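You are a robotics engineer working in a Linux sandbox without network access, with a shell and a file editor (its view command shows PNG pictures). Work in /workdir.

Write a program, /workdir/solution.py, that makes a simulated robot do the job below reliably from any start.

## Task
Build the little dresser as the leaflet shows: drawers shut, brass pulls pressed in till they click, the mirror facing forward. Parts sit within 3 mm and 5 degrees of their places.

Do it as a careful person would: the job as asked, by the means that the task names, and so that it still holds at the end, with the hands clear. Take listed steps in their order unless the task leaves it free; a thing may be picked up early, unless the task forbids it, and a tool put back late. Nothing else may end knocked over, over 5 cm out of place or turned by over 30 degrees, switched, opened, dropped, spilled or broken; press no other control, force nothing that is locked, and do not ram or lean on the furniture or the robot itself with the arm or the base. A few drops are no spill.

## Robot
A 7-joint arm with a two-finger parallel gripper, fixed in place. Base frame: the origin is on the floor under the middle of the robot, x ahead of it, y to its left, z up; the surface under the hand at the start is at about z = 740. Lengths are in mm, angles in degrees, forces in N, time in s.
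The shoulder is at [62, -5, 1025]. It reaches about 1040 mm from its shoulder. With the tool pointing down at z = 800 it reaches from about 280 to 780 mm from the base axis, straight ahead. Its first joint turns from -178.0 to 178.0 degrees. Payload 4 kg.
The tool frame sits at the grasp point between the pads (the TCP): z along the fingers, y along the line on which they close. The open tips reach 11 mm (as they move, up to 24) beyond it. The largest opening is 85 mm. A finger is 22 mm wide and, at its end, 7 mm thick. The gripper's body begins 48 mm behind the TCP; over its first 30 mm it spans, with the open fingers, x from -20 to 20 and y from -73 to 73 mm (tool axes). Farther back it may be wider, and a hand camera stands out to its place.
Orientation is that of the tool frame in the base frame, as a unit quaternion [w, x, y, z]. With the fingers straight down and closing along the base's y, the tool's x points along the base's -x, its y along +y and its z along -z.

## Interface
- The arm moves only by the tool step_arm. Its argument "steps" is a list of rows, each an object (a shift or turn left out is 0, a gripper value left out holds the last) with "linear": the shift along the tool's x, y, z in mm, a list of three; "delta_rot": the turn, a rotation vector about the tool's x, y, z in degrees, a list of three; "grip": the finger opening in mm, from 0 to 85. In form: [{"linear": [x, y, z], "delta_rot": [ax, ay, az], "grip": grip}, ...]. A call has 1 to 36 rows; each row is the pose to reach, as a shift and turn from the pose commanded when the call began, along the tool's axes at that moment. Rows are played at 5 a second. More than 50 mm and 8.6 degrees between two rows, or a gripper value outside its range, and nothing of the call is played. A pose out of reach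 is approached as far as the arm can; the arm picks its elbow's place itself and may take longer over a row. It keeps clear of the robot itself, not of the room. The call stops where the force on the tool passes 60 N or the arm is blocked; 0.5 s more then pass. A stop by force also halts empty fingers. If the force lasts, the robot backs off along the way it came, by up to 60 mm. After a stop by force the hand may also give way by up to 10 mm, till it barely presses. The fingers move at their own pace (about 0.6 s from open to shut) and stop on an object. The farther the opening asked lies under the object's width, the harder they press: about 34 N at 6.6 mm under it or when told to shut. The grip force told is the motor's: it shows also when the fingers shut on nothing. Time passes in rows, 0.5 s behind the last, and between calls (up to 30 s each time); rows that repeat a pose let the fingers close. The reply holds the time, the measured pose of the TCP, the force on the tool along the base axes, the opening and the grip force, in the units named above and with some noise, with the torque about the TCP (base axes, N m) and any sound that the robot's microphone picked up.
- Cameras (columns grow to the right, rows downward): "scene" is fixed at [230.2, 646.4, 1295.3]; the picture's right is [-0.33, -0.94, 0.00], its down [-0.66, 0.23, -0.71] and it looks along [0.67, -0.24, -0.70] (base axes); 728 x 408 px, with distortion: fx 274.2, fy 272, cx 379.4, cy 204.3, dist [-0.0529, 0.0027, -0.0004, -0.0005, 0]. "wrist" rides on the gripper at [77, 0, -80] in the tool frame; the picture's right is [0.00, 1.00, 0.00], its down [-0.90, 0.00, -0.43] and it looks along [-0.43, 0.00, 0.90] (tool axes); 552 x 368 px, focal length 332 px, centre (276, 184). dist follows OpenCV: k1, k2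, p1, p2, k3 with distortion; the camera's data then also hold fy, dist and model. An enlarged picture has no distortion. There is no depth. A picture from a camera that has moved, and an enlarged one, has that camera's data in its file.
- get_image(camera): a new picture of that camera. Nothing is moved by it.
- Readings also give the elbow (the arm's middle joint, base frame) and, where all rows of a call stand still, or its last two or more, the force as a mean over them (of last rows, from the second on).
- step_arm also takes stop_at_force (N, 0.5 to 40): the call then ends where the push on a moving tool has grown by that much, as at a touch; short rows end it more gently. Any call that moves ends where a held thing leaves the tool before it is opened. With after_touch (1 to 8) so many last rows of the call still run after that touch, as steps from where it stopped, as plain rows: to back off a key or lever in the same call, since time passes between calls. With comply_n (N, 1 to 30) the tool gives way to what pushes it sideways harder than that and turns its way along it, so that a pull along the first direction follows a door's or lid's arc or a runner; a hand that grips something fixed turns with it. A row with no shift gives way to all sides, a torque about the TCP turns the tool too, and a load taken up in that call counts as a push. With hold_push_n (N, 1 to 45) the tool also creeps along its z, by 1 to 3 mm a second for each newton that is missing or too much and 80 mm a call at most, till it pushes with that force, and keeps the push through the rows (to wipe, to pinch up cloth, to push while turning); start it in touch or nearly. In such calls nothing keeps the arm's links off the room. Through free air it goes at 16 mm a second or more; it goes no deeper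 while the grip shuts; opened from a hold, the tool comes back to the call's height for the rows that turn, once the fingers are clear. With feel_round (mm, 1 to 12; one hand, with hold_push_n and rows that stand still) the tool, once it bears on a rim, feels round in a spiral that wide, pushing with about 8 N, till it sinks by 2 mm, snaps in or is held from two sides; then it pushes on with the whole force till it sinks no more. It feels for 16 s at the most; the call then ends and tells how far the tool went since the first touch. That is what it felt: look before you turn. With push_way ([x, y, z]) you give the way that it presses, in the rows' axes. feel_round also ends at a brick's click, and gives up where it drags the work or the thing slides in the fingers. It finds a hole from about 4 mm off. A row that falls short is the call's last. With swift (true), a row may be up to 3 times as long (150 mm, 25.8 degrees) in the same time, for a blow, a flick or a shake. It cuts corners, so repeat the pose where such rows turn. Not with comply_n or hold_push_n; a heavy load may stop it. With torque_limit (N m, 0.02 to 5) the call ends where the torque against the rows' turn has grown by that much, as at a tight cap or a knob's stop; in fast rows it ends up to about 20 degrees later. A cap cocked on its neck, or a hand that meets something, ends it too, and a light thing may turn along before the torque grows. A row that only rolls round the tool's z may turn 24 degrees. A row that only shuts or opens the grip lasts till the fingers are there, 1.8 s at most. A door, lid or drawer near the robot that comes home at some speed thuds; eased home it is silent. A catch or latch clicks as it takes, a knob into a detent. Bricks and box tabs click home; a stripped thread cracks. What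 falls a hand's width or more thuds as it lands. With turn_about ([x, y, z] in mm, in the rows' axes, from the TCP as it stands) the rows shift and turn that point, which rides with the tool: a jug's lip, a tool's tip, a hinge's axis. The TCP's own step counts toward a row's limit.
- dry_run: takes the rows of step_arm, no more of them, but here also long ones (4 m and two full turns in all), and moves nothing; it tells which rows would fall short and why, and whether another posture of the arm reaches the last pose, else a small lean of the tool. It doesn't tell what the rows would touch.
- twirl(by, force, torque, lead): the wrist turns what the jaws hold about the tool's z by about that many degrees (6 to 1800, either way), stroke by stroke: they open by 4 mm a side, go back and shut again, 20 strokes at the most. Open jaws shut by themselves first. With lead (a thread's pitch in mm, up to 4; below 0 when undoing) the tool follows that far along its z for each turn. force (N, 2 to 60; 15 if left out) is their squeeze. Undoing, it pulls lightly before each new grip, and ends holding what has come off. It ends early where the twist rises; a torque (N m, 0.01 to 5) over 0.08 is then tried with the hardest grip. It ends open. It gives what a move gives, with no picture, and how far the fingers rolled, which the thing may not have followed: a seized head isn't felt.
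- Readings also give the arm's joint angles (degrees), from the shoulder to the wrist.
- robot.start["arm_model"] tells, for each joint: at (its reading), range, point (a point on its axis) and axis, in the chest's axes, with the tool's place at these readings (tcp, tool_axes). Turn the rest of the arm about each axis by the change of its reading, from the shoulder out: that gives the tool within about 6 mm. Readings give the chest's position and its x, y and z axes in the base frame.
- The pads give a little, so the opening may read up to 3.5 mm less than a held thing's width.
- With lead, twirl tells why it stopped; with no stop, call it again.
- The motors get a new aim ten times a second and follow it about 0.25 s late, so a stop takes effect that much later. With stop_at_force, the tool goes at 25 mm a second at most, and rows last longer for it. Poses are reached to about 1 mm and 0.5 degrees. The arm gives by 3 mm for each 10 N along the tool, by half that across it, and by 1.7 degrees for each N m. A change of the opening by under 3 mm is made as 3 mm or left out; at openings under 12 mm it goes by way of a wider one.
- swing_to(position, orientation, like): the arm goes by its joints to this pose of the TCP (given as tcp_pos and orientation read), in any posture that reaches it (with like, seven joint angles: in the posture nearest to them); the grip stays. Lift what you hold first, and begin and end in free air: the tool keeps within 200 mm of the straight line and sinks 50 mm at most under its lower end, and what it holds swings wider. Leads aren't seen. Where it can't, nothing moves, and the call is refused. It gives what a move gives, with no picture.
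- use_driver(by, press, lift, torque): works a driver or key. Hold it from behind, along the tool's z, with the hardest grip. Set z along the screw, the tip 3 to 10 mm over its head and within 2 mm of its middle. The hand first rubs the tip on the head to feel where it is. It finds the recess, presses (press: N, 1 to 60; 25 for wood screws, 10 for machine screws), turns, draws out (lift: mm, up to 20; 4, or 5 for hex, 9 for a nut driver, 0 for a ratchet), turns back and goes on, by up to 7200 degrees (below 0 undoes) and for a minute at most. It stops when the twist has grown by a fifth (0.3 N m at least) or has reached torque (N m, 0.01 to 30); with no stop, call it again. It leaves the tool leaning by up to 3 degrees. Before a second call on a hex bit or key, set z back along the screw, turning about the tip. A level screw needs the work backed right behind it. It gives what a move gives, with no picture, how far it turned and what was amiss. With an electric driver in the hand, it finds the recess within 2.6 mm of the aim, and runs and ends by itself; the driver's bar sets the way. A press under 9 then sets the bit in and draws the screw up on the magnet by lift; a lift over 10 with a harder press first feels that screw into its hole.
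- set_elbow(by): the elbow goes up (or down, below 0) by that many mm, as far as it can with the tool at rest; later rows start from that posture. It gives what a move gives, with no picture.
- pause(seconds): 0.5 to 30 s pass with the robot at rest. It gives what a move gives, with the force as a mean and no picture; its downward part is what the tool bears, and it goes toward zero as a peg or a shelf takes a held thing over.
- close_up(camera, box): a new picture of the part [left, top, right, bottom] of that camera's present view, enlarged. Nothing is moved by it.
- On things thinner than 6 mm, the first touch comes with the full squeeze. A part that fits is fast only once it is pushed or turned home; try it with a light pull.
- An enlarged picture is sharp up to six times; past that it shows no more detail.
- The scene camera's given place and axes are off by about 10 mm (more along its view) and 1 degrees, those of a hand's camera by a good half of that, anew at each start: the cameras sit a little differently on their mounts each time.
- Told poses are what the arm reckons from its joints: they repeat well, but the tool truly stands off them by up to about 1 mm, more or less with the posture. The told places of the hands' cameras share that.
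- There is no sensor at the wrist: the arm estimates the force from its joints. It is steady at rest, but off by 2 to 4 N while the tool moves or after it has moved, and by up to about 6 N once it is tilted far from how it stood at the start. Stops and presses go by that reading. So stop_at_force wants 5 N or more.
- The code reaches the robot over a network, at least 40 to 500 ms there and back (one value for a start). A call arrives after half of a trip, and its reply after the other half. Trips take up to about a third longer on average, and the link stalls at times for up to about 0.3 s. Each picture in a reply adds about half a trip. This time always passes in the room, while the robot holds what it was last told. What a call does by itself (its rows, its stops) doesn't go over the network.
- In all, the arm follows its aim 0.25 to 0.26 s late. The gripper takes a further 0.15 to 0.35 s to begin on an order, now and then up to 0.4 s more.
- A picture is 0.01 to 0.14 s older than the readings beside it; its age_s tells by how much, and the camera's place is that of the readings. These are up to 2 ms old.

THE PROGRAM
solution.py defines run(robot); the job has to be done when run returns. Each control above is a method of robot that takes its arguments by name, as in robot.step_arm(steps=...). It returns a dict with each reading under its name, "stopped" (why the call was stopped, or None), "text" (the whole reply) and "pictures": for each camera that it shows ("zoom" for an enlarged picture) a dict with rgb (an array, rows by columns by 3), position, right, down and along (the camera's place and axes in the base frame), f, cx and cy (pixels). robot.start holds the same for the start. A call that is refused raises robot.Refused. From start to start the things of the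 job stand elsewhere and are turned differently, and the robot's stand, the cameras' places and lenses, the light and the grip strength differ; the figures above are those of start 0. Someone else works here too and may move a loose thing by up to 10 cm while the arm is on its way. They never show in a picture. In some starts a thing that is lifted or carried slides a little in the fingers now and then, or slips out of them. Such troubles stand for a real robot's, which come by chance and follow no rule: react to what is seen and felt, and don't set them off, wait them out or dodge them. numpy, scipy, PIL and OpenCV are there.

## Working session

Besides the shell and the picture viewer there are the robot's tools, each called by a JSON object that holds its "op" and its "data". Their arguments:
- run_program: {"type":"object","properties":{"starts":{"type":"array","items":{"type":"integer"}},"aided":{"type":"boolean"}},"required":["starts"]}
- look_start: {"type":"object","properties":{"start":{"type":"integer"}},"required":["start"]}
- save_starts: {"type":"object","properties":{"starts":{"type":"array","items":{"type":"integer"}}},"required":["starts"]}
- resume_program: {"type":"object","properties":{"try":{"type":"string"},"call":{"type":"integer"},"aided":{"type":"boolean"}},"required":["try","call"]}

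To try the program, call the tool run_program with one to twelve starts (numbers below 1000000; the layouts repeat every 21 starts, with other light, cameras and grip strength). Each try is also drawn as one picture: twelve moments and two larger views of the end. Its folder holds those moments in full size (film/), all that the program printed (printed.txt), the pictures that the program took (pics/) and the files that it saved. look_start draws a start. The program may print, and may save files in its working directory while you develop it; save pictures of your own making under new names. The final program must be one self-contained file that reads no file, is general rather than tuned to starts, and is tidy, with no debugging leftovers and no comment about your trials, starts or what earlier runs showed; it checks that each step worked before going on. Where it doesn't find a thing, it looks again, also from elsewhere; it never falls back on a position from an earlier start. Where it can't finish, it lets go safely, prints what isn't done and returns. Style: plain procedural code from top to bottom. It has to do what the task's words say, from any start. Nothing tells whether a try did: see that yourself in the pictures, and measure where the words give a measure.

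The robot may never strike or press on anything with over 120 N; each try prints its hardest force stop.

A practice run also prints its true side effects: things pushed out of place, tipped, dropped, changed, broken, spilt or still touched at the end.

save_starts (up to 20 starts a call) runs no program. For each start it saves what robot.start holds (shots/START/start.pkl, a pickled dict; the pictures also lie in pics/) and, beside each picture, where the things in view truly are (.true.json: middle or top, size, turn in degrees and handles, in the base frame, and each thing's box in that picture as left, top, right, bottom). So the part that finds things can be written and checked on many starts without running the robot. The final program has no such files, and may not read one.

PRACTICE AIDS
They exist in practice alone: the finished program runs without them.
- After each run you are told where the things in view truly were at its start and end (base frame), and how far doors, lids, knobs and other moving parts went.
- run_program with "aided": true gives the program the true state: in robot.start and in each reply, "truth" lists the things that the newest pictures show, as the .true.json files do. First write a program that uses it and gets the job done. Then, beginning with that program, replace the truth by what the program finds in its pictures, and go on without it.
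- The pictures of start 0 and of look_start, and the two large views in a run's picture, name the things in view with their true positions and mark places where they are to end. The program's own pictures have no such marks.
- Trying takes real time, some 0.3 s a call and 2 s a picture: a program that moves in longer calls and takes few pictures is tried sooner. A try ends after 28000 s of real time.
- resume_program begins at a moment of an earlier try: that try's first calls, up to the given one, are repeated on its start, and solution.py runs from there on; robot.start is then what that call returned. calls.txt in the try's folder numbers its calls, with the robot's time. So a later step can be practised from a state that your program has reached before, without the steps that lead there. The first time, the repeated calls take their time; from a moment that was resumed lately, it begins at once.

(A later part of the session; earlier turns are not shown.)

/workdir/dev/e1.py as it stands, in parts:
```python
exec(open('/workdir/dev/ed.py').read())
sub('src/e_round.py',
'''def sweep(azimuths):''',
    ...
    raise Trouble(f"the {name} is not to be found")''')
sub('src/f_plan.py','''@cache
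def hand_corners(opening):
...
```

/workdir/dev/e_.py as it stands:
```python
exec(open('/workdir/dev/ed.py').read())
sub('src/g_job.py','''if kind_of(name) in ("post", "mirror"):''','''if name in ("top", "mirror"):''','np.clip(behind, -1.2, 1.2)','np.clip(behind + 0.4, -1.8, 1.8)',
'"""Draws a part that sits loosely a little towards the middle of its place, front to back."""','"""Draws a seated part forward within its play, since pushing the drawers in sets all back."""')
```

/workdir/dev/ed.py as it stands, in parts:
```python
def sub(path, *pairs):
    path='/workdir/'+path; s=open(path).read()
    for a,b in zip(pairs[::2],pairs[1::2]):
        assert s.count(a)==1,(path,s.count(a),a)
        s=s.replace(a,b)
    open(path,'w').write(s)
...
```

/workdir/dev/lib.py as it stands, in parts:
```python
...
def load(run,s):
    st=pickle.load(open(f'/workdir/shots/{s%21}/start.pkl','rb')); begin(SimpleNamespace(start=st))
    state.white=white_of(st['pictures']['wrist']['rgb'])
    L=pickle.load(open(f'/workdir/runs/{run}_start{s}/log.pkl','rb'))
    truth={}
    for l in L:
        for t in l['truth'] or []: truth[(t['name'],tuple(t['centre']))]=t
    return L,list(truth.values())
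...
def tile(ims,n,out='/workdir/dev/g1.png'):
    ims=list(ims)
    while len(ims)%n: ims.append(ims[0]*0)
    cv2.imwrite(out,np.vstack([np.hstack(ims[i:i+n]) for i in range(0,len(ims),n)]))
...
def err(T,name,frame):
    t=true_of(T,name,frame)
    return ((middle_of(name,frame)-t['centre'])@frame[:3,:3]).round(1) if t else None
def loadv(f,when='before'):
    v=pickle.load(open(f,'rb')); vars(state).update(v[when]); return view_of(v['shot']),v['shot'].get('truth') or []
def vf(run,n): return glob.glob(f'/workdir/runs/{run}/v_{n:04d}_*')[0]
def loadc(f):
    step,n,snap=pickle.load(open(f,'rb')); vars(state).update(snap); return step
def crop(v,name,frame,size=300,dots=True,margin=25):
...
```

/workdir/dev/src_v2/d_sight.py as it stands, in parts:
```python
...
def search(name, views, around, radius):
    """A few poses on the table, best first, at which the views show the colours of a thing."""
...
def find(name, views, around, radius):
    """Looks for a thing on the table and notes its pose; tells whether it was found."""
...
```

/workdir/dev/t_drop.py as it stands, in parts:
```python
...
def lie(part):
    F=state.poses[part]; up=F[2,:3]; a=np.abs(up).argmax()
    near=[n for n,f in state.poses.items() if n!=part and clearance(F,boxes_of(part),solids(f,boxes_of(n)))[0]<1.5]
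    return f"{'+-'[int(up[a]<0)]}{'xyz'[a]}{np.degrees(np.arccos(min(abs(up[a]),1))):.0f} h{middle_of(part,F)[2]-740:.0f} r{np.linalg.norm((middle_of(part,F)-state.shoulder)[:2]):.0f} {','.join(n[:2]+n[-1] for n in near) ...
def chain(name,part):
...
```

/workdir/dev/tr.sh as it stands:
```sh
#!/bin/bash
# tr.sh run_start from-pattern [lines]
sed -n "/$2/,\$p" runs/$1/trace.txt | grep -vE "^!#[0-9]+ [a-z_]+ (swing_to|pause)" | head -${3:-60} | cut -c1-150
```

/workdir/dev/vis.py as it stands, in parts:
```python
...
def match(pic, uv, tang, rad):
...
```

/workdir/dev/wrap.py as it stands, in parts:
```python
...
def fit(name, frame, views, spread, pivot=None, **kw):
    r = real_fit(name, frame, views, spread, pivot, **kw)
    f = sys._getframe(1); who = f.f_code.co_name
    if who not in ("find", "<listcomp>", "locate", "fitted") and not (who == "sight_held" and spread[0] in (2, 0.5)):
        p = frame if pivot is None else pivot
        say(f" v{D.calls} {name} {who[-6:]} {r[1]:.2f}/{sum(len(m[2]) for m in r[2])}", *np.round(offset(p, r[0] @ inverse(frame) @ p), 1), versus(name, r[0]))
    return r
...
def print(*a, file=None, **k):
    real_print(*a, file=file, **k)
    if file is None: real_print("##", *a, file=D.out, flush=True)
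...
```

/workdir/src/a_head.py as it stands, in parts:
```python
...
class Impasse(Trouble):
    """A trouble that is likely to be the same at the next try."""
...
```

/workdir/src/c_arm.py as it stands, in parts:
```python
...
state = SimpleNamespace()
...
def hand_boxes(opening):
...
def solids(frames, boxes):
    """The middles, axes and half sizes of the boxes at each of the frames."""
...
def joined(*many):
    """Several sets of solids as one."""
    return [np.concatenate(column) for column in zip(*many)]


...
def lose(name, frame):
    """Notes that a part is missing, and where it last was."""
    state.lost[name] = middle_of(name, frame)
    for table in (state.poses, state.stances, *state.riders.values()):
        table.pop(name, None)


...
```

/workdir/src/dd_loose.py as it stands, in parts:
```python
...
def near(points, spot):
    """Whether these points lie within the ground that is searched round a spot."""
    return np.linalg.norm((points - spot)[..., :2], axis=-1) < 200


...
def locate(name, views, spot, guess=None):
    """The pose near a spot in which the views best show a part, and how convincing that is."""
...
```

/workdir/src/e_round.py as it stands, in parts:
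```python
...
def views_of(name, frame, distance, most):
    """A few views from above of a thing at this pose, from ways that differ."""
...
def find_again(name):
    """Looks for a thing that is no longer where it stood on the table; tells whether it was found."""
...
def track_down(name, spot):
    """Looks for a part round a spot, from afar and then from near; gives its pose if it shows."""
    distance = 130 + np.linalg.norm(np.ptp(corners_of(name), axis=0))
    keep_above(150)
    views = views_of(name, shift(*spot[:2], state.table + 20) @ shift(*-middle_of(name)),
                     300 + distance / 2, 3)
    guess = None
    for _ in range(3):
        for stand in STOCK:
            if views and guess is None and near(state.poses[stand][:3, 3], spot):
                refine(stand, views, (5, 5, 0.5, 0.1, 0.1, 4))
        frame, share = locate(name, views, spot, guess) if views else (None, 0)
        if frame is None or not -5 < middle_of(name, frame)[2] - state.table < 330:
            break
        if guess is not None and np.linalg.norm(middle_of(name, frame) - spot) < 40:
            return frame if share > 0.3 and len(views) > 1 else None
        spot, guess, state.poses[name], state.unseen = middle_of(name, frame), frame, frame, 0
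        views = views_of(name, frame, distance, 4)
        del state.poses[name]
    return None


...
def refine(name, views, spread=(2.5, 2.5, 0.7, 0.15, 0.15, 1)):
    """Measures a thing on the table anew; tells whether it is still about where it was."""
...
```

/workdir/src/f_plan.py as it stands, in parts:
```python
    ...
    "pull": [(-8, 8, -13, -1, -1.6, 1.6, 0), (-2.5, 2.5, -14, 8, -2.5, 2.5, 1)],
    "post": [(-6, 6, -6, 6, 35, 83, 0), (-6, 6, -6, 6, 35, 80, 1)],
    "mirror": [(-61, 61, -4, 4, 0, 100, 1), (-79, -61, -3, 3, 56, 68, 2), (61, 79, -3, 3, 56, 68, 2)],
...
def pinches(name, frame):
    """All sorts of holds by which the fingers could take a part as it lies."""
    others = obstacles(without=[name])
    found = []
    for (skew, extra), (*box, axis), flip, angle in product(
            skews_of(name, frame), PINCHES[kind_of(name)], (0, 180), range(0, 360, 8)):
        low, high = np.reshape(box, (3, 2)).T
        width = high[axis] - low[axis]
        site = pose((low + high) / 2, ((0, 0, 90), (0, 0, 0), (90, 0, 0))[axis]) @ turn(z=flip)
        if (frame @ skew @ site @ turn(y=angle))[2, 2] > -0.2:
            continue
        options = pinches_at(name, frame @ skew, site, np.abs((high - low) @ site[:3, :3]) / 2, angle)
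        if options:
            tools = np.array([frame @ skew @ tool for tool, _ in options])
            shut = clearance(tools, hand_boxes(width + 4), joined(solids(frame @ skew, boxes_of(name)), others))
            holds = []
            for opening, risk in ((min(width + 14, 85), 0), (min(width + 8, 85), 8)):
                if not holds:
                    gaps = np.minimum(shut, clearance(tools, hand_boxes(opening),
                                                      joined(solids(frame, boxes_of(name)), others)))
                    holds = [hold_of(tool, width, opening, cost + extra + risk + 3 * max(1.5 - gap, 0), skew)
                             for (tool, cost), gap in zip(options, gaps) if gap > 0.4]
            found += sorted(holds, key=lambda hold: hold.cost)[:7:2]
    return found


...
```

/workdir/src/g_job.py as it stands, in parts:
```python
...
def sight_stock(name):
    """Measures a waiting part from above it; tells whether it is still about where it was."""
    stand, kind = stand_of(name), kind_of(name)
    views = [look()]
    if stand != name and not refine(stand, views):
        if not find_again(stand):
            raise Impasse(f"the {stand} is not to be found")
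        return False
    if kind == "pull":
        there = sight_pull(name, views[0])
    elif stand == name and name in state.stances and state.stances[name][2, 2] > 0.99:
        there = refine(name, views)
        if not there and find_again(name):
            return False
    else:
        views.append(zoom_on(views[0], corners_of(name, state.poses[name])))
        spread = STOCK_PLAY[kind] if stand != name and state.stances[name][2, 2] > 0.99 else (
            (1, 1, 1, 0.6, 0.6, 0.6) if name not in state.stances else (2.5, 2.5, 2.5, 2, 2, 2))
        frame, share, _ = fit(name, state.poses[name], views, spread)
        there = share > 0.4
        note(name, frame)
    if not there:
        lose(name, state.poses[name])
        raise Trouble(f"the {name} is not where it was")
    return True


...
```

```bash
cd /workdir && dev/tr.sh 027_start121 "== left side" 110; ls runs/027_start121 | grep -E "^c_"; cat runs/027_start121/printed.txt
```

```text
== left side from call 96, real 463 s
-- plan #96 left side -1 w10 tool [  0.   4. 128. 125. 125.  -5.]  0s
 #97 take g60 at [500.0, -108.2, 971.7] F [ 2  1 -1] w 60.3  
 v100 rack refine 0.76/768 -0.1 -0.4 0.1 0.0 0.1 0.1 e -0.6 -0.5 0.1 0.2
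 v101 left side _stock 0.85/514 0.3 0.2 0.1 -0.0 -0.1 -0.0 e -0.2 -0.1 -0.3 0.2
 #102 take g26 at [574.3, 260.3, 963.2] F [1 0 0] w 26.3  
 #103 take [ 0.3 -0.2 55.1] at [570.0, 260.3, 908.1] F [0 0 1] w 26.3  
 #104 take [-0. -0. 20.] at [568.4, 259.9, 887.8] F [1 1 0] w 26.3  
 #105 take g0 at [568.5, 259.9, 888.1] F [1 1 0] w 10.0  
 #106 take [ -3.    0.  -33.9] at [568.0, 259.8, 922.5] F [ 0  0 -2] w 10.0  
-- inject (0, 70)
 #107 put_in g85 at [570.2, 189.9, 927.9] F [-1  1  0] w 84.7  
 #108 put_in g0 at [570.1, 189.9, 927.8] F [-1  1  0] w 0.0  
## At the left side: the left side slipped out of the fingers.
-- recover #108 lost ['left side'] held None
 #109 withdraw g30 at [570.1, 189.9, 927.8] F [-1  1  1] w 30.0  
 v123 rack refine 0.72/1147 0.4 -0.1 0.0 0.0 -0.1 -0.0 e -0.2 -0.6 0.0 0.2
-- locate #123 left side views 3 at [569. 144. 765.] up [-1.   -0.07 -0.02] share 0.85 e -0.2 -0.1 -0.0 1.2 tilt 91 6s
-- locate #137 left side views 4 at [569. 144. 765.] up [-1.   -0.08 -0.02] share 0.91 e 0.4 -0.3 -0.2 0.6 tilt 91 9s
 v144 plinth refine 0.82/382 0.5 -0.2 0.1 0.0 -0.1 -0.1 e 0.0 -0.3 1.1 -0.0
-- plan #144 left side -52 w76 tool [-17.   0. 135.   0. 136.   0.] rest rack [569. 260. 760.] tilt 0 5s
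 #145 take g85 at [580.8, 97.9, 1072.4] F [0 1 0] w 85.1  
 v150 left side _stock 0.95/470 -0.1 0.0 -0.4 0.1 -0.0 0.4 e 0.2 -0.4 -0.6 0.0 tilt 91
 #151 take g85 at [570.9, 14.1, 835.0] F [ 3 -1  0] w 85.1  
 #152 take [ 0.9 -0.5 55. ] at [566.7, 54.5, 798.4] F [0 0 0] w 85.1  
 #153 take [ 0.  0. 20.] at [566.2, 69.4, 784.6] F [0 0 1] w 85.1  
!#154 take g0 at [566.8, 68.8, 785.7] F [ 1 -1  4] w 75.8  
 #155 take [ 24.8  -2.5 -23.1] at [565.7, 69.5, 818.5] F [ 0  0 -1] w 75.5  
## At the left side: the left side slipped out of the fingers.
-- recover #156 lost ['left side'] held None
 #157 withdraw g30 at [574.3, 68.0, 889.3] F [1 0 1] w 30.3  
 v171 rack refine 0.66/972 0.0 -0.3 0.0 -0.0 -0.0 0.0 e -0.2 -0.8 0.0 0.2
-- locate #171 left side views 3 at [581. 122. 765.] up [-1.   -0.08  0.  ] share 0.85 e 0.7 0.1 -0.2 2.5 5s
-- locate #185 left side views 4 at [581. 122. 766.] up [-1.   -0.07  0.  ] share 0.90 e -0.3 0.0 -0.4 1.6 9s
 v192 plinth refine 0.84/348 -0.5 -0.1 0.4 0.0 -0.1 0.1 e -0.5 -0.4 1.4 0.0
-- plan #192 left side -49 w76 tool [-11.   0. 140. 125.  -0. 129.] rest rack [569. 260. 760.] tilt 0 4s
 #193 take g85 at [581.0, 98.1, 1073.2] F [1 0 0] w 84.7  
 v198 left side _stock 0.95/500 -0.0 0.0 -0.0 -0.0 0.2 -0.2 e -0.1 0.1 -0.5 -1.0
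 #199 take g85 at [584.8, 46.4, 855.6] F [1 2 1] w 84.7  
 #200 take [ 0.1 -0.6 55.4] at [582.5, 44.2, 800.3] F [ 0  0 -1] w 84.7  
 #201 take [-0. -0. 20.] at [580.5, 43.5, 780.8] F [-1  2  1] w 84.7  
 #202 take g0 at [580.5, 43.9, 780.6] F [0 2 0] w 75.8  
 #203 take [  1.1   2.6 -33.9] at [581.0, 42.8, 814.1] F [0 2 0] w 75.8  
 v210 left side t_held 0.96/347 0.1 0.0 -0.1 -0.1 0.1 -0.1 e -22.3 0.5 -3.4 0.2 tilt 22
-- slid left side [-3.1 -0.  -2.7  0.   5.  -0. ]
 v210 rack refine 0.43/218 1.2 -0.3 -0.1 -0.0 0.0 -1.4 e 15.4 4.9 -0.1 -0.2
 #211 set_down [-26.8  -0.2   1.8] at [570.2, 251.4, 921.3] F [ 2 -2  0] w 75.8  
!#212 set_down [-23.4   0.1   1.3] at [570.6, 251.0, 911.1] F [ 1 -2  0] w 75.8 stopped in row 15: touch 
 #213 set_down [16.8 -0.8 -0.3] at [569.4, 251.6, 928.1] F [ 0 -2 -1] w 75.8  
 v215 left side t_held 0.95/348 0.3 0.0 -0.1 -0.0 0.1 -0.1 e -22.0 1.1 -3.3 0.3 tilt 17
 v215 rack refine 0.11/502 0.1 0.1 -0.0 -0.0 -0.0 -1.5 e 14.3 5.4 -0.0 -0.3
 #216 set_down [-7.2  0.6  0.2] at [569.3, 251.6, 921.0] F [2 0 0] w 75.8  
 #217 wriggle [-7.   0.1  0.1] at [570.0, 251.5, 914.0] F [ 0 -1  0] w 75.8  
 #218 wriggle [-1.8  0.3  0.9] at [570.5, 251.9, 911.8] F [ 1 -2  0] w 75.8  
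!#219 set_down [-14.5  -0.4   0.3] at [570.7, 251.6, 911.6] F [ 1 -2  1] w 75.8 stopped in row 5: touch 
 #220 set_down [16.2 -0.9 -1.3] at [568.4, 251.9, 928.2] F [ 1 -1 -1] w 75.8  
 v222 left side t_held 0.96/347 0.1 0.0 -0.1 0.0 0.1 -0.1 e -21.7 0.6 -3.3 -0.2 tilt 16
 v222 rack refine 0.32/501 -6.8 0.5 0.8 -0.0 0.0 -1.5 e 7.4 5.5 0.8 -0.3
 #223 set_down [-7.1  1.4 -0.4] at [570.2, 251.6, 920.8] F [ 1 -2 -1] w 75.8  
 #224 wriggle [-7.   0.  -0.1] at [570.7, 250.7, 913.4] F [ 2 -2 -1] w 75.8  
 #225 wriggle [-1.8  0.7  1.6] at [571.0, 252.6, 912.1] F [ 0 -1  0] w 75.8  
!#226 set_down [-14.6  -0.7  -0.2] at [571.4, 252.1, 911.5] F [ 2 -2  0] w 75.8 stopped in row 4: touch 
 #227 set_down [16.3 -1.7 -1.4] at [569.4, 251.2, 927.3] F [ 1 -1 -2] w 75.8  
 v229 left side t_held 0.95/347 0.2 0.0 -0.1 0.1 0.0 -0.0 e -21.3 0.7 -3.1 -0.1 tilt 16
 v229 rack refine 0.31/505 -6.6 -0.2 0.8 -0.0 0.1 -1.5 e 7.7 4.9 0.8 -0.3
 #230 set_down [-6.2  0.8  0.5] at [570.3, 252.1, 921.5] F [ 1 -1 -1] w 75.8  
 #231 wriggle [-7.   0.  -0.4] at [570.0, 251.4, 914.6] F [ 1 -2 -1] w 75.8  
 #232 wriggle [-1.7  1.   2.4] at [571.8, 253.4, 912.9] F [ 2 -2 -1] w 75.8  
!#233 set_down [-14.6  -1.1  -0.7] at [571.8, 253.4, 911.8] F [ 2 -2  1] w 75.8 stopped in row 6: touch 
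 #234 set_down [ 0.7  0.  -0. ] at [571.2, 254.2, 912.1] F [ 2 -2  1] w 75.8  
 #235 let_go g85 at [571.2, 254.2, 912.0] F [ 2 -1  0] w 85.1  
 #236 let_go [ -0.   0. -75.] at [578.1, 179.5, 916.3] F [ 2 -2  0] w 85.1  
-- plan #236 left side -1 w10 tool [  0.   4. 128. 125. 125.  -5.]  0s
 #237 take g60 at [578.1, 179.5, 916.2] F [ 2 -1  0] w 60.3  
 v243 rack refine 0.22/793 4.3 -6.4 -0.5 0.0 0.1 -0.5 e 18.7 -1.3 -0.5 0.7
## At the left side: the rack is not to be found.
-- recover #257 lost [] held None
 #258 withdraw g60.3 at [592.6, 121.2, 1150.1] F [0 2 0] w 60.3  
 v265 plinth refine 0.83/587 0.3 -0.1 -0.1 0.1 -0.0 0.0 e -0.2 -0.4 0.9 0.0
-- plan #265 left side -4 w10 tool [  0.  24. 128. 127. 127.   0.]  0s
 #266 take g60 at [580.6, 98.5, 1073.1] F [ 0  1 -1] w 60.3  
 v269 rack refine 0.30/879 3.8 -5.9 -0.6 -0.0 0.1 -1.6 e 18.2 -0.5 -0.5 -0.4
## At the left side: the rack is not to be found.
-- recover #283 lost [] held None
 #284 withdraw g60.3 at [592.9, 120.9, 1150.0] F [1 2 0] w 60.3  
 v291 plinth refine 0.84/594 -0.0 0.0 -0.3 0.0 -0.0 0.0 e -0.2 -0.4 0.7 0.0
-- plan #291 left side -2 w10 tool [  -0.   -6.  128.  127. -127.   -0.]  0s
 #292 take g60 at [581.1, 98.1, 1072.2] F [-1  2  0] w 60.3  
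 v295 rack refine 0.29/905 2.7 -5.5 0.2 -0.1 0.0 -1.6 e 17.1 -0.1 0.2 -0.4
## At the left side: the rack is not to be found.
## Stopped, since the left side could not be put in. Not put in: left side, back, drawer 1, drawer 2, drawer 3, top, pull 1, pull 2, pull 3, post 1, p
 #309 withdraw g60.3 at [593.1, 120.9, 1150.1] F [0 1 0] w 60.3  
## calls 309 real 1100 s
c_0072_advance.pkl
c_0096_advance.pkl
c_0108_call.pkl
c_0144_advance.pkl
c_0156_call.pkl
c_0192_advance.pkl
c_0236_advance.pkl
c_0257_call.pkl
c_0265_advance.pkl
c_0283_call.pkl
c_0291_advance.pkl
At the left side: the left side slipped out of the fingers.
At the left side: the left side slipped out of the fingers.
At the left side: the rack is not to be found.
At the left side: the rack is not to be found.
At the left side: the rack is not to be found.
Stopped, since the left side could not be put in. Not put in: left side, back, drawer 1, drawer 2, drawer 3, top, pull 1, pull 2, pull 3, post 1, post 2, mirror.
calls 309 real 1100 s
```

```bash
cd /workdir && export OMP_NUM_THREADS=1; cat > dev/t2.py <<'E'
exec(open('/workdir/dev/lib.py').read())
ims=[]
for n in (198,209,214,243,250,269):
    try: f=vf('027_start121',n)
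    except IndexError: print('no',n); continue
    v,T=loadv(f); ims.append(np.uint8(255*(v.rgb[:,:,::-1]/255)**.7))
    print(n,[(t['name'],t['centre'],t['yaw'],t['tilt']) for t in T if any(k in t['name'] for k in ('rack','left','back','mirror')) and 'post' not in t['name']])
tile(ims,2)
E
ls runs/027_start121 | grep -E "^v_0(19|2)" | tr '\n' ' '; python3 dev/t2.py
```

```text
v_0192_leftside_views_from.pkl v_0197_leftside_sight_stock.pkl v_0198_leftside_zoom_on.pkl v_0209_leftside_sight_held.pkl v_0210_leftside_zoom_on.pkl v_0214_leftside_sight_held.pkl v_0215_leftside_zoom_on.pkl v_0221_leftside_sight_held.pkl v_0222_leftside_zoom_on.pkl v_0228_leftside_sight_held.pkl v_0229_leftside_zoom_on.pkl v_0243_leftside_sight_stock.pkl v_0247_leftside_views_from.pkl v_0250_leftside_views_from.pkl v_0253_leftside_views_from.pkl v_0257_leftside_views_from.pkl v_0262_leftside_views_from.pkl v_0265_leftside_views_from.pkl v_0269_leftside_sight_stock.pkl v_0273_leftside_views_from.pkl v_0276_leftside_views_from.pkl v_0279_leftside_views_from.pkl v_0283_leftside_views_from.pkl v_0288_leftside_views_from.pkl v_0291_leftside_views_from.pkl v_0295_leftside_sight_stock.pkl v_0298_leftside_views_from.pkl 198 [('left dresser side', [581.0, 122.0, 766.0], -179.0, 90), ('back panel', [559.0, 327.0, 810.0], 5.0, 4), ('framed mirror', [554.0, 387.0, 796.0], 5.0, 0), ('panel rack', [563.0, 291.0, 750.0], -85.0, 0)]
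209 [('left dresser side', [563.0, 289.0, 873.0], 95.0, 22), ('back panel', [553.0, 345.0, 810.0], 4.0, 9), ('framed mirror', [550.0, 406.0, 797.0], 4.0, 7), ('panel rack', [556.0, 305.0, 750.0], -86.0, 0)]
214 [('left dresser side', [562.0, 285.0, 850.0], 95.0, 17), ('back panel', [553.0, 345.0, 810.0], 4.0, 9), ('framed mirror', [550.0, 406.0, 797.0], 4.0, 7), ('panel rack', [556.0, 305.0, 750.0], -86.0, 0)]
243 [('left dresser side', [571.0, 220.0, 768.0], -60.0, 90), ('back panel', [553.0, 345.0, 810.0], 4.0, 9), ('framed mirror', [550.0, 406.0, 797.0], 4.0, 7), ('panel rack', [556.0, 305.0, 750.0], -86.0, 0)]
250 [('left dresser side', [571.0, 220.0, 768.0], -60.0, 90), ('back panel', [553.0, 345.0, 810.0], 4.0, 9), ('framed mirror', [550.0, 406.0, 797.0], 4.0, 7), ('panel rack', [556.0, 305.0, 750.0], -86.0, 0)]
269 [('left dresser side', [571.0, 220.0, 768.0], -60.0, 90), ('back panel', [553.0, 345.0, 810.0], 4.0, 9), ('framed mirror', [550.0, 406.0, 797.0], 4.0, 7), ('panel rack', [556.0, 305.0, 750.0], -86.0, 0)]
```

View /workdir/dev/g1.png

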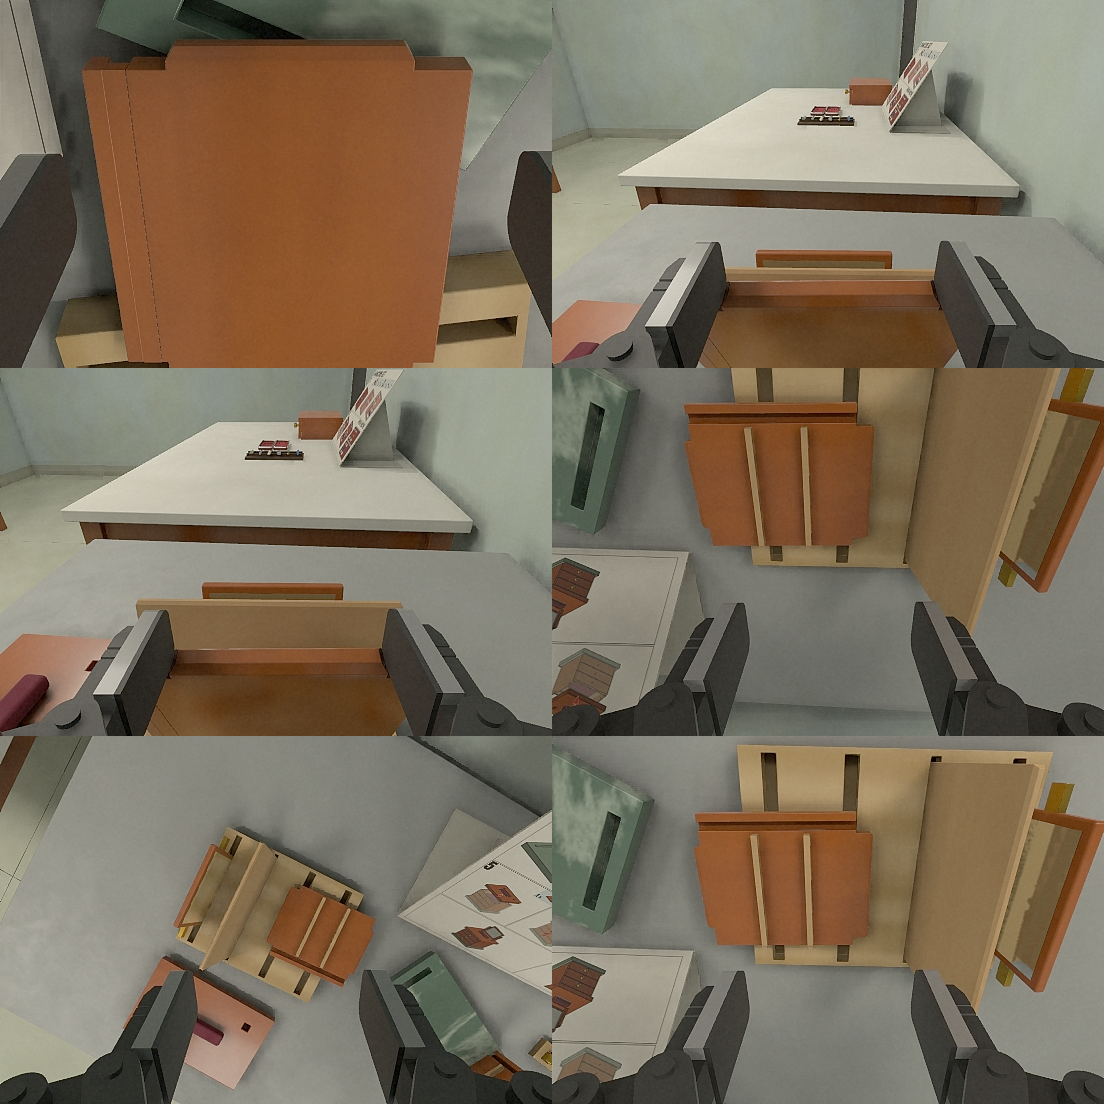

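```bash
cd /workdir && python3 - <<'E'
import glob,re,collections
n=collections.Counter(); takes=collections.Counter()
for f in sorted(glob.glob('runs/*/trace.txt')):
    L=open(f).read().split('\n'); last=-99
    for i,l in enumerate(L):
        if l.startswith('-- inject'): last=i
        m=re.search(r'the ([a-z 0-9]+) slipped out',l)
        if m and i-last>5 and l.startswith('##'):
            k=m.group(1).rstrip(' 123'); n[k]+=1
            if k!='pull': print(f.split('/')[1],k,'|',L[i-1][:110])
        m=re.match(r'-- plan #\d+ ([a-z ]+?)( \d)? -?\d',l)
        if m: takes[m.group(1)]+=1
print(n,takes)
E
cat dev/mk_drops.py | head -50; cat dev/x1.py
```

```text
023_start2 post | !#124 set_down [-2.2  0.6 29.3] at [667.0, 365.9, 854.0] F [-1  0 -1] w 0.0 stopped in row 8: the held thing l
024_start114 drawer | !#245 put_in swing_to at [305.0, -279.2, 1002.0] F [0 0 0] w 0.0 the held thing left the tool {'heard': 'thud'
024_start114 top | !#320 put_in swing_to at [340.3, 236.6, 887.3] F [2 0 0] w 0.0 the held thing left the tool 
027_start114 post | !#346 put_in swing_to at [568.7, -237.0, 1038.1] F [0 1 2] w 0.0 the held thing left the tool {'heard': 'thud,
027_start114 post | !#421 put_in swing_to at [525.3, -192.4, 1060.5] F [0 0 1] w 0.0 the held thing left the tool {'heard': 'thud'
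027_start114 post | !#476 set_down swing_to at [527.4, -258.0, 857.1] F [0 1 0] w 0.0 the held thing left the tool 
027_start121 left side | !#156 set_down swing_to at [575.9, 68.0, 891.6] F [ 1 -2  6] w 29.2 the held thing left the tool 
Counter({'pull': 14, 'post': 4, 'drawer': 1, 'top': 1, 'left side': 1}) Counter({'pull': 187, 'drawer': 99, 'post': 43, 'left side': 31, 'back': 28, 'top': 27, 'right side': 26, 'mirror': 18})
exec(open('/workdir/dev/t_plan.py').read().split("if __name__")[0])
def settle_part(name,F):
    R=state.random; others=obstacles(without=[name]); B=boxes_of(name)
    vol=np.prod(B[:,1:6:2]-B[:,0:6:2],1); cg=vol@((B[:,0:6:2]+B[:,1:6:2])/2)/vol.sum(); P=shift(*cg); size=np.linalg.norm(np.ptp(corners_of(name),axis=0))
    Fs=np.array([shift(z=-d)@F for d in np.arange(0,420,2)]); g=clearance(Fs,B,others); F=Fs[max(np.argmax(g<0.5)-1,0)]
    for sc in np.r_[np.full(110,1.),np.geomspace(1,0.06,70)]:
        T=jitter(F[None],P,sc*np.r_[np.full(3,size/60),np.full(3,2.5)],60)
        c=T[:,:3,:3]@cg+T[:,:3,3]; g=clearance(T,B,others)
        E=c[:,2]+0.2*np.linalg.norm(c[:,:2]-c[0,:2],axis=1)+4*np.maximum(-g,0)
        F=T[E.argmin()]
    return F
def keep(): return deepcopy({k:v for k,v in vars(state).items() if k not in('robot','reply')}|{'reply':{k:v for k,v in state.reply.items() if k not in('pictures','truth')}})
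for s in map(int,sys.argv[1:]):
    layout(s); state.random=R=np.random.default_rng(s)
    state.outline=np.concatenate([corners_of(n,f)[:,:2] for n,f in state.poses.items()])
    choose_front(); out=[]
    for name in STEPS:
        for k in range(4):
            part,p=plan(name)
            A=state.poses[part]; Bp=p.rest.frame if p.rest else place_of(name)
            for rep in range(2 if kind_of(part) in('top','back','mirror') else 1):
                t=R.uniform(0,.15) if R.random()<.6 else R.uniform()
                F=shift(*(t*(Bp-A)[:2,3]+R.normal(size=2)*(60 if 'pull' in part else 30)),260)@A
                P=shift(*middle_of(part)); sg=90 if kind_of(part) in('pull','post') else 22
                F=F@P@turn(*R.normal(size=3)*sg)@inverse(P)
                F=settle_part(part,F); snap=keep(); lose(part,F); state.lost.clear(); note(part,tidied(part,F))
                out.append((s,name,part,keep())); vars(state).update(snap); R=state.random
            if p.rest:
                move_to_stand(part,p.rest.stand,tidied(part,p.rest.frame)); state.stances[part]=p.rest.stance@inverse(p.rest.frame)@state.poses[part]
            else:
                move_to_stand(name,'plinth',place_of(name)); break
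    pickle.dump(out,open(f'/workdir/dev/drops/{s}.pkl','wb')); print(s,len(out),end='; ',flush=True)

JOBS = {1: [("right side", 60), ("pull 1", 60), ("top", 80)], 2: [("back", 60), ("post 1", 50), ("drawer 1", 60)],
        3: [("mirror", 60), ("pull 2", 100), ("drawer 2", 100)], 4: [("left side", 100), ("post 2", 100), ("top", 40)]}
def experiment():
    for name, far in JOBS[D.start]:
        D.step = name; say("==", name, D.calls)
        try:
            others = obstacles(without=[name])
            if "pull" in name: hold = detour(name).hold
            else: hold = max(HANDLING[kind_of(name)].holds, key=lambda h: merit_of(picking(name, straightened(name), h), h, others) - h.cost)
            assert take(name, hold)
            D.drops = {name: [(0, far)]}
            def put_in():
                for up in (150, 200, 100):
                    for yaw in (0, 180, 90, 270):
                        if travel(shift(z=up) @ state.poses["plinth"] @ turn(z=yaw) @ inverse(state.grasp)): return
            put_in()
        except Trouble as t: print(t)
        troubled = True
        for i in range(5):
            try:
                if troubled: recover()
                troubled = False
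                checkpoint(); t0 = time.process_time()
                chosen = detour(name); say("-- detour", D.calls, hold_text(chosen), round(time.process_time() - t0))
                if chosen.merit < HOPELESS: break
                if take(name, chosen.hold):
                    set_down(name, chosen.rest)
                    if chosen.rest.upright:
                        print("recovered", name); break
            except Trouble as t:
                print(t); troubled = True
                if "not to be found" in str(t): state.lost.clear(); break
```

```bash
cd /workdir && dev/tr.sh 027_start114 "== post 1" 140 | cut -c1-135 | grep -vE "^ #[0-9]+ (take|withdraw) g" | tail -75; ls runs/027_start114 | grep -E "^c_0[345]" | tr '\n' ' '
```

```text
!#333 take g60 at [561.5, 0.9, 955.7] F [-1  2 -4] w 60.1  
 v338 post holder refine 0.93/210 -0.0 -0.7 -0.5 -0.0 -0.0 0.2 e 0.4 0.0 -0.5 0.4
 v339 post 1 _stock 0.96/185 0.0 0.2 -0.1 0.3 0.0 -0.1 e 0.3 0.4 -0.6 0.3
 #341 take [-0.4 -0.1 55. ] at [673.0, -338.8, 855.7] F [-1  0  1] w 26.0  
 #342 take [-0.  0. 20.] at [674.7, -338.7, 836.2] F [-1  0  2] w 26.0  
 #344 take [ -2.8   0.  -31.9] at [674.1, -339.0, 868.0] F [ 0  0 -3] w 12.0  
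## At the post 1: the post 1 slipped out of the fingers.
-- recover #346 lost ['post 1'] held None
 v359 post holder refine 0.86/278 -0.2 -0.1 -0.1 -0.0 -0.0 -0.1 e 0.1 -0.1 -0.1 0.3
 v359 pull holder refine 0.88/247 0.4 -0.2 -0.0 -0.0 -0.0 0.1 e -0.2 -0.6 -0.0 -0.1
-- locate #359 post 1 views 3 at [ 340. -287.  772.] up [-0.06 -0.99  0.15] share 0.81 e 8.8 -22.9 17.0 -2.4 tilt 89 4s
-- locate #374 post 1 views 4 at [ 327. -277.  746.] up [0.02 1.   0.02] share 0.93 e -0.2 -0.7 -0.1 0.3 tilt 89 7s
 v380 plinth refine 0.83/555 -1.1 -0.4 0.3 0.1 -0.1 0.1 e -1.3 0.4 1.3 -0.5
-- plan #380 post 1 -22 w12 tool [  0.  21.  63. 107. 107. -35.] rest post holder [ 675. -339.  744.] tilt 0 2s
 v390 post 1 _stock 0.99/262 -0.6 -0.3 -0.6 0.1 0.1 -0.3 e -0.7 -1.2 -0.7 0.3 tilt 89
 #392 take [ 0.   0.4 55.7] at [355.7, -275.9, 779.1] F [1 1 0] w 26.0  
 #393 take [ 0.  0. 20.] at [339.6, -276.4, 767.1] F [ 1  1 -1] w 26.0  
!#395 take [ 25.5   0.5 -19.3] at [339.8, -276.5, 799.4] F [-1  2 -4] w 12.0  
 v402 post 1 t_held 0.96/93 0.4 0.2 -0.1 0.3 0.0 0.0 e -0.1 -0.9 -0.9 0.2
 v402 post holder refine 0.98/231 -0.3 0.1 -0.7 0.1 0.2 0.2 e -0.1 0.0 -0.7 0.5
 #403 set_down [18.  -0.8 25.1] at [672.3, -318.3, 822.7] F [-2  2  1] w 12.0  
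!#404 set_down [11.5 -0.1 15.7] at [672.4, -318.2, 805.7] F [-1  4  3] w 12.0  
!#405 set_down [-0.4  0.  -0.6] at [672.4, -318.4, 805.6] F [-1  4  3] w 12.0  
 #406 let_go g26 at [672.1, -318.1, 804.3] F [-1  3 -1] w 26.0  
 #407 let_go [  0.  -0. -75.] at [667.8, -274.6, 864.8] F [-1  1 -3] w 26.0  
-- plan #407 post 1 -1 w12 tool [  0.   0.  92. 125. 125.  -5.]  0s
 v412 post holder refine 0.95/178 1.1 0.0 -0.7 0.1 0.1 0.0 e 0.0 0.1 -0.7 -0.5
 v413 post 1 _stock 0.91/180 0.0 0.1 -0.0 -0.0 -0.0 -0.4 e -0.4 -0.0 -0.7 0.1
 #415 take [ 0.9 -0.3 54.6] at [674.2, -336.5, 855.0] F [0 1 1] w 26.0  
 #416 take [ 0. -0. 20.] at [674.8, -338.0, 835.2] F [0 1 0] w 26.0  
 #418 take [ -2.8   0.  -31.9] at [674.4, -338.3, 867.6] F [ 0  0 -2] w 12.0  
## At the post 1: the post 1 slipped out of the fingers.
-- recover #421 lost ['post 1'] held None
 v432 pull holder refine 0.96/261 0.2 -0.0 0.2 -0.0 -0.0 -0.0 e -0.0 -0.6 0.2 -0.1
-- locate #432 post 1 views 3 at [ 480. -237.  747.] up [-0.    1.    0.03] share 0.89 e 0.2 -0.1 0.1 0.3 tilt 89 4s
-- locate #449 post 1 views 4 at [ 480. -237.  747.] up [0.01 1.   0.02] share 0.89 e -0.1 -0.2 -0.0 0.2 tilt 89 9s
 v458 plinth refine 0.82/561 -0.0 0.1 0.2 0.0 -0.1 -0.0 e -1.4 0.5 1.2 -0.5
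-- plan #458 post 1 -21 w12 tool [  0.  21.  63. 107. 107. -35.] rest post holder [ 674. -338.  743.] tilt 0 2s
 v468 post 1 _stock 0.99/261 -0.3 -0.5 -0.4 0.1 0.1 -0.3 e -0.2 -0.7 -0.4 0.4 tilt 89
!#470 take [ 0.  -0.  55.3] at [453.1, -249.3, 780.0] F [-2  1  4] w 26.0  
 #471 take [ 0.  0. 20.] at [467.8, -242.6, 767.8] F [-1  1  2] w 26.0  
 #473 take [ 25.5   0.2 -19.3] at [467.9, -242.1, 800.1] F [1 2 1] w 12.0  
## At the post 1: the post 1 slipped out of the fingers.
-- recover #476 lost ['post 1'] held None
 v490 post holder refine 0.86/290 -0.7 0.2 -0.3 0.0 -0.1 0.0 e -0.7 0.3 -0.3 -0.5
 v490 pull holder refine 0.86/233 -0.3 0.5 -0.2 0.0 0.0 -0.2 e -0.3 -0.1 -0.2 -0.4
-- locate #490 post 1 views 3 at [ 556. -201.  747.] up [1.   0.07 0.  ] share 0.90 e 1.3 -0.1 -0.6 -73.5 5s
-- locate #511 post 1 views 4 at [ 555. -200.  746.] up [-1.   -0.02 -0.  ] share 0.90 e 0.4 0.5 -0.3 -83.8 8s
 v519 plinth refine 0.84/553 0.1 -0.0 0.3 0.1 -0.1 0.0 e -1.3 0.5 1.3 -0.4
-- plan #519 post 1 -94 w12 tool [-27.   0.  80.   0.  72.   0.] rest None [ 504. -226.  746.] tilt 90 4s
 v526 post 1 _stock 0.96/256 0.7 -0.1 0.5 0.0 -0.1 0.5 e 1.0 0.3 0.1 -77.8
 #528 take [ 0.  -1.  55.5] at [558.7, -175.3, 790.7] F [1 1 1] w 20.0  
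 #529 take [ 0.  0. 20.] at [559.2, -169.1, 771.4] F [1 2 3] w 20.0  
 #532 take [ -0.  -0. -75.] at [556.0, -191.7, 843.1] F [ 2  2 -2] w 20.3  
## At the post 1: the fingers missed the post 1.
-- recover #532 lost [] held None
 v540 plinth refine 0.84/555 -0.3 -0.1 0.2 0.1 -0.0 -0.0 e -1.5 0.4 1.2 -0.5
-- plan #540 post 1 -207 w12 tool [   0.    0.   92. -119.  119.   16.]  1s
## At the post 1: there is no way to take the post 1.
-- recover #540 lost ['post 1'] held None
 v551 pull holder refine 0.92/232 0.2 -0.1 0.2 -0.0 -0.0 0.0 e -0.1 -0.2 0.2 -0.3
-- locate #551 post 1 views 3 at [ 556. -201.  746.] up [ 0.01 -1.   -0.01] share 0.88 e 0.1 -0.2 0.6 -86.3 5s
-- locate #572 post 1 views 4 at [ 556. -200.  746.] up [ 1.    0.03 -0.  ] share 0.90 e -0.1 -0.2 -0.3 -89.9 9s
 v581 plinth refine 0.83/554 0.1 0.0 0.2 0.1 -0.0 0.0 e -1.5 0.4 1.2 -0.4
-- plan #581 post 1 -208 w12 tool [   0.    0.   92.  119. -119.   16.]  1s
## At the post 1: there is no way to take the post 1.
-- recover #581 lost ['post 1'] held None
 v592 pull holder refine 0.89/233 0.1 -0.1 0.3 -0.0 -0.0 -0.0 e -0.0 -0.3 0.3 -0.4
-- locate #592 post 1 views 3 at [ 556. -200.  748.] up [ 1.   -0.01  0.03] share 0.92 e 2.0 -0.4 -0.4 21.8 5s
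-- locate #613 post 1 views 4 at [ 556. -200.  746.] up [-1.   -0.02 -0.  ] share 0.91 e 0.5 0.3 -0.2 85.8 9s
 v621 plinth refine 0.82/556 -0.0 0.2 -0.0 0.0 -0.0 -0.0 e -1.5 0.6 1.0 -0.5
-- plan #621 post 1 -207 w12 tool [   0.    0.   92. -119.  119.   16.]  1s
## At the post 1: there is no way to take the post 1.
## Stopped, since the post 1 could not be put in. Not put in: post 1, post 2, mirror.
## calls 622 real 2073 s
c_0308_advance.pkl c_0332_advance.pkl c_0346_call.pkl c_0380_advance.pkl c_0407_advance.pkl c_0421_call.pkl c_0458_advance.pkl c_0476_call.pkl c_0519_advance.pkl c_0532_call.pkl c_0540_advance.pkl c_0540_call.pkl c_0581_advance.pkl c_0581_call.pkl 
```

```bash
cd /workdir && export OMP_NUM_THREADS=1; cat > dev/t2.py <<'E'
exec(open('/workdir/dev/lib.py').read())
ims=[]
import re
fs=[f for f in sorted(glob.glob('runs/027_start114/v_0[56]*')) if re.search(r'v_0(49[5-9]|50|51[01]|52[56]|55[5-9]|56|57[0-2])',f)]
for f in fs[:12]:
    v,T=loadv(f); P=loadv(f)[0]
    F=pickle.load(open('runs/027_start114/c_0540_advance.pkl','rb'))[2]['poses']['post 1']
    ims.append(crop(v,'post 1',F,360,dots=False))
print([f[-28:] for f in fs]); print([(t['name'],t['centre'],t['yaw'],t['tilt'],t['size']) for t in T if 'post' in t['name'] or 'knob' in t['name']])
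tile(ims[:9],3)
E
python3 dev/t2.py
```

```text
['/v_0500_post1_views_from.pkl', '/v_0511_post1_views_from.pkl', 'v_0525_post1_sight_stock.pkl', '114/v_0526_post1_zoom_on.pkl', '/v_0557_post1_views_from.pkl', '/v_0561_post1_views_from.pkl', '/v_0572_post1_views_from.pkl']
[('mirror post', [556.0, -200.0, 746.0], -101.0, 90, [12.0, 15.0, 98.0]), ('mirror post', [679.0, -388.0, 793.0], -84.0, 0, [12.0, 15.0, 98.0]), ('knob holder', [598.0, -159.0, 746.0], -99.0, 0, [120.0, 36.0, 12.0])]
```

View /workdir/dev/g1.png

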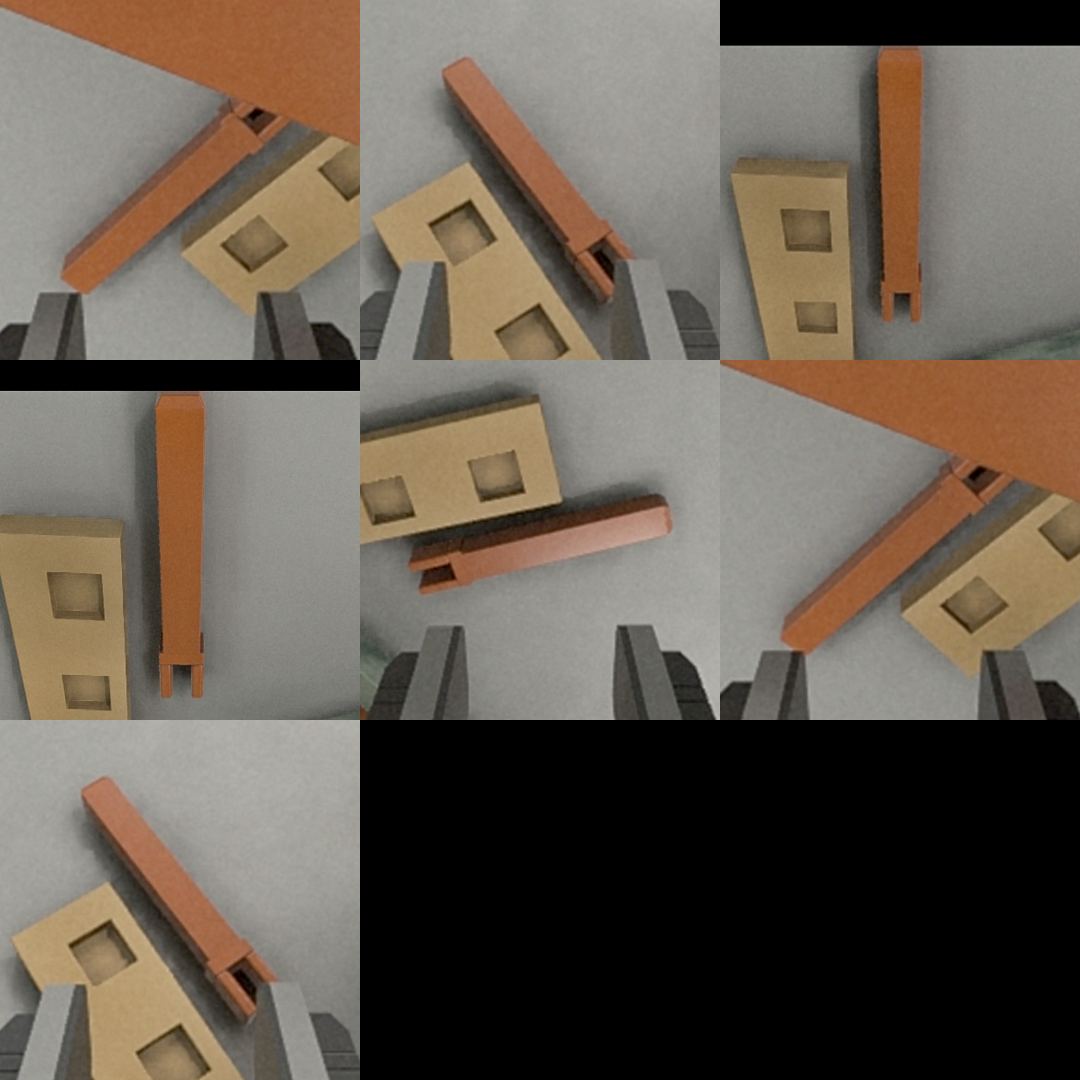

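```bash
cd /workdir && export OMP_NUM_THREADS=1; cat dev/ed.py; cat > /tmp/e.py <<'E'
exec(open('/workdir/dev/ed.py').read())
sub('src/e_round.py','''            if views and guess is None and near(state.poses[stand][:3, 3], spot):
                refine(stand, views, (5, 5, 0.5, 0.1, 0.1, 4))
''','''            place = state.poses[stand][:3, 3]
            if views and guess is None and near(place, spot) and not refine(stand, views, (5, 5, 0.5, 0.1, 0.1, 4)):
                find(stand, views, place, 100)
''','''        views = views_of(name, frame, distance, 4)
        del''','''        close = views_of(name, frame, distance, 4)
        views = close if len(close) > 1 else close + views
        del''')
sub('src/f_plan.py','hand_boxes(width + 4), joined(solids(frame @ skew','hand_boxes(width + 2), joined(solids(frame @ skew',
 '''    "post": [(-6, 6, -6, 6, 35, 83, 0), (-6, 6, -6, 6, 35, 80, 1)],''','''    "post": [(-6, 6, -6, 6, *part, axis) for part in ((2, 35), (35, 80)) for axis in (0, 1)],''',
 'cost + extra + risk + 3 * max(1.5 - gap, 0), skew)','cost + extra + risk + 3 * max(1 - gap, 0), skew)')
sub('src/g_job.py','''    if stand != name and not refine(stand, views):
        if not find_again(stand):
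            raise Impasse(f"the {stand} is not to be found")
        return False
    if kind == "pull":
''','''    if stand != name and not refine(stand, views):
        there = False
        if find_again(stand):
            return False
    elif kind == "pull":
''')
E
python3 /tmp/e.py; cat > dev/t2.py <<'E'
exec(open('/workdir/dev/t_drop.py').read().split("if __name__")[0])
for c in ('c_0519_advance','c_0540_advance','c_0621_advance'):
    try: loadc(f'runs/027_start114/{c}.pkl')
    except FileNotFoundError: continue
    t=time.time(); print(lie('post 1'),chain('post 1','post 1'),time.time()-t)
V=[loadv(vf('027_start121',n))[0] for n in (250,253,257)]; T=loadv(vf('027_start121',257))[1]
lose('left side',state.poses['left side'])
print(refine('rack',V,(5,5,.5,.1,.1,4)),err(T,'rack',state.poses['rack']))
print(find('rack',V,state.poses['rack'][:3,3],100),err(T,'rack',state.poses['rack']))
print(fit('rack',state.poses['rack'],V,(1,1,1,.1,.1,1))[1])
F,s=locate('left side',V,state.lost['left side']); print(s,err(T,'left side',F))
E
python3 dev/t2.py; ls runs/027_start115 | grep -E "^c_" | tail -5; dev/tr.sh 027_start115 "slipped" 12
```

```text
def sub(path, *pairs):
    path='/workdir/'+path; s=open(path).read()
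    for a,b in zip(pairs[::2],pairs[1::2]):
        assert s.count(a)==1,(path,s.count(a),a)
        s=s.replace(a,b)
    open(path,'w').write(s)
def redef(path,name,text):
    import re
    path='/workdir/'+path; s=open(path).read()
    m=re.search(r'^def %s\(.*?(?=^\S|\Z)'%name,s,re.S|re.M); assert m,name
    m2=re.compile(r'^(?=\S)',re.M).search(s,m.start()+1); end=m2.start() if m2 else len(s)
    open(path,'w').write(s[:m.start()]+(text.strip('\n')+'\n\n\n' if text else '')+s[end:])
-x1 h6 r534  (['[-65 w12*]', '-1'], True) 6.14915132522583
-x0 h5 r534  (['[-66 w12*]', '-4'], True) 17.200610160827637
-x1 h6 r534  (['[-68 w12*]', '-3'], True) 20.27691102027893
False [14.4  4.9  0. ]
False [14.4  4.9  0. ]
0.33751425313568983
0.6840922708208507 [ 0.3  0.6 -0. ]
c_0186_advance.pkl
c_0206_advance.pkl
c_0219_call.pkl
c_0383_call.pkl
c_0540_call.pkl
## At the pull 1: the pull 1 slipped out of the fingers.
-- recover #219 lost ['pull 1'] held None
 #220 withdraw g30 at [392.3, 313.1, 799.7] F [-2  1  0] w 29.9  
 v231 pull holder refine 0.98/203 0.0 0.1 0.4 0.0 -0.0 0.1 e 1.2 0.3 0.4 0.0
-- locate #231 pull 1 views 3 at [375. 327. 748.] up [0. 0. 1.] share 0.73 e 1.0 0.3 0.0 1.2 1s
-- locate #236 pull 1 views 1 at [375. 327. 748.] up [0. 0. 1.] share 0.90 e 0.9 0.7 0.0 -0.7 1s
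 v284 pull holder refine 0.99/198 0.0 0.1 0.3 0.0 -0.0 -0.0 e 1.2 0.4 0.3 -0.0
-- locate #284 pull 1 views 3 at [375. 327. 748.] up [0. 0. 1.] share 0.74 e 1.1 0.3 0.0 0.7 1s
-- locate #289 pull 1 views 1 at [375. 327. 748.] up [0. 0. 1.] share 0.92 e 0.7 0.7 0.0 -0.3 0s
 v306 rack refine 0.96/1257 0.1 0.3 0.6 0.0 -0.1 0.0 e 0.8 1.2 0.6 -0.4
-- locate #306 pull 1 none
 v361 pull holder refine 0.99/200 -0.1 0.1 0.4 0.0 0.0 0.0 e 1.0 0.4 0.4 0.0
```

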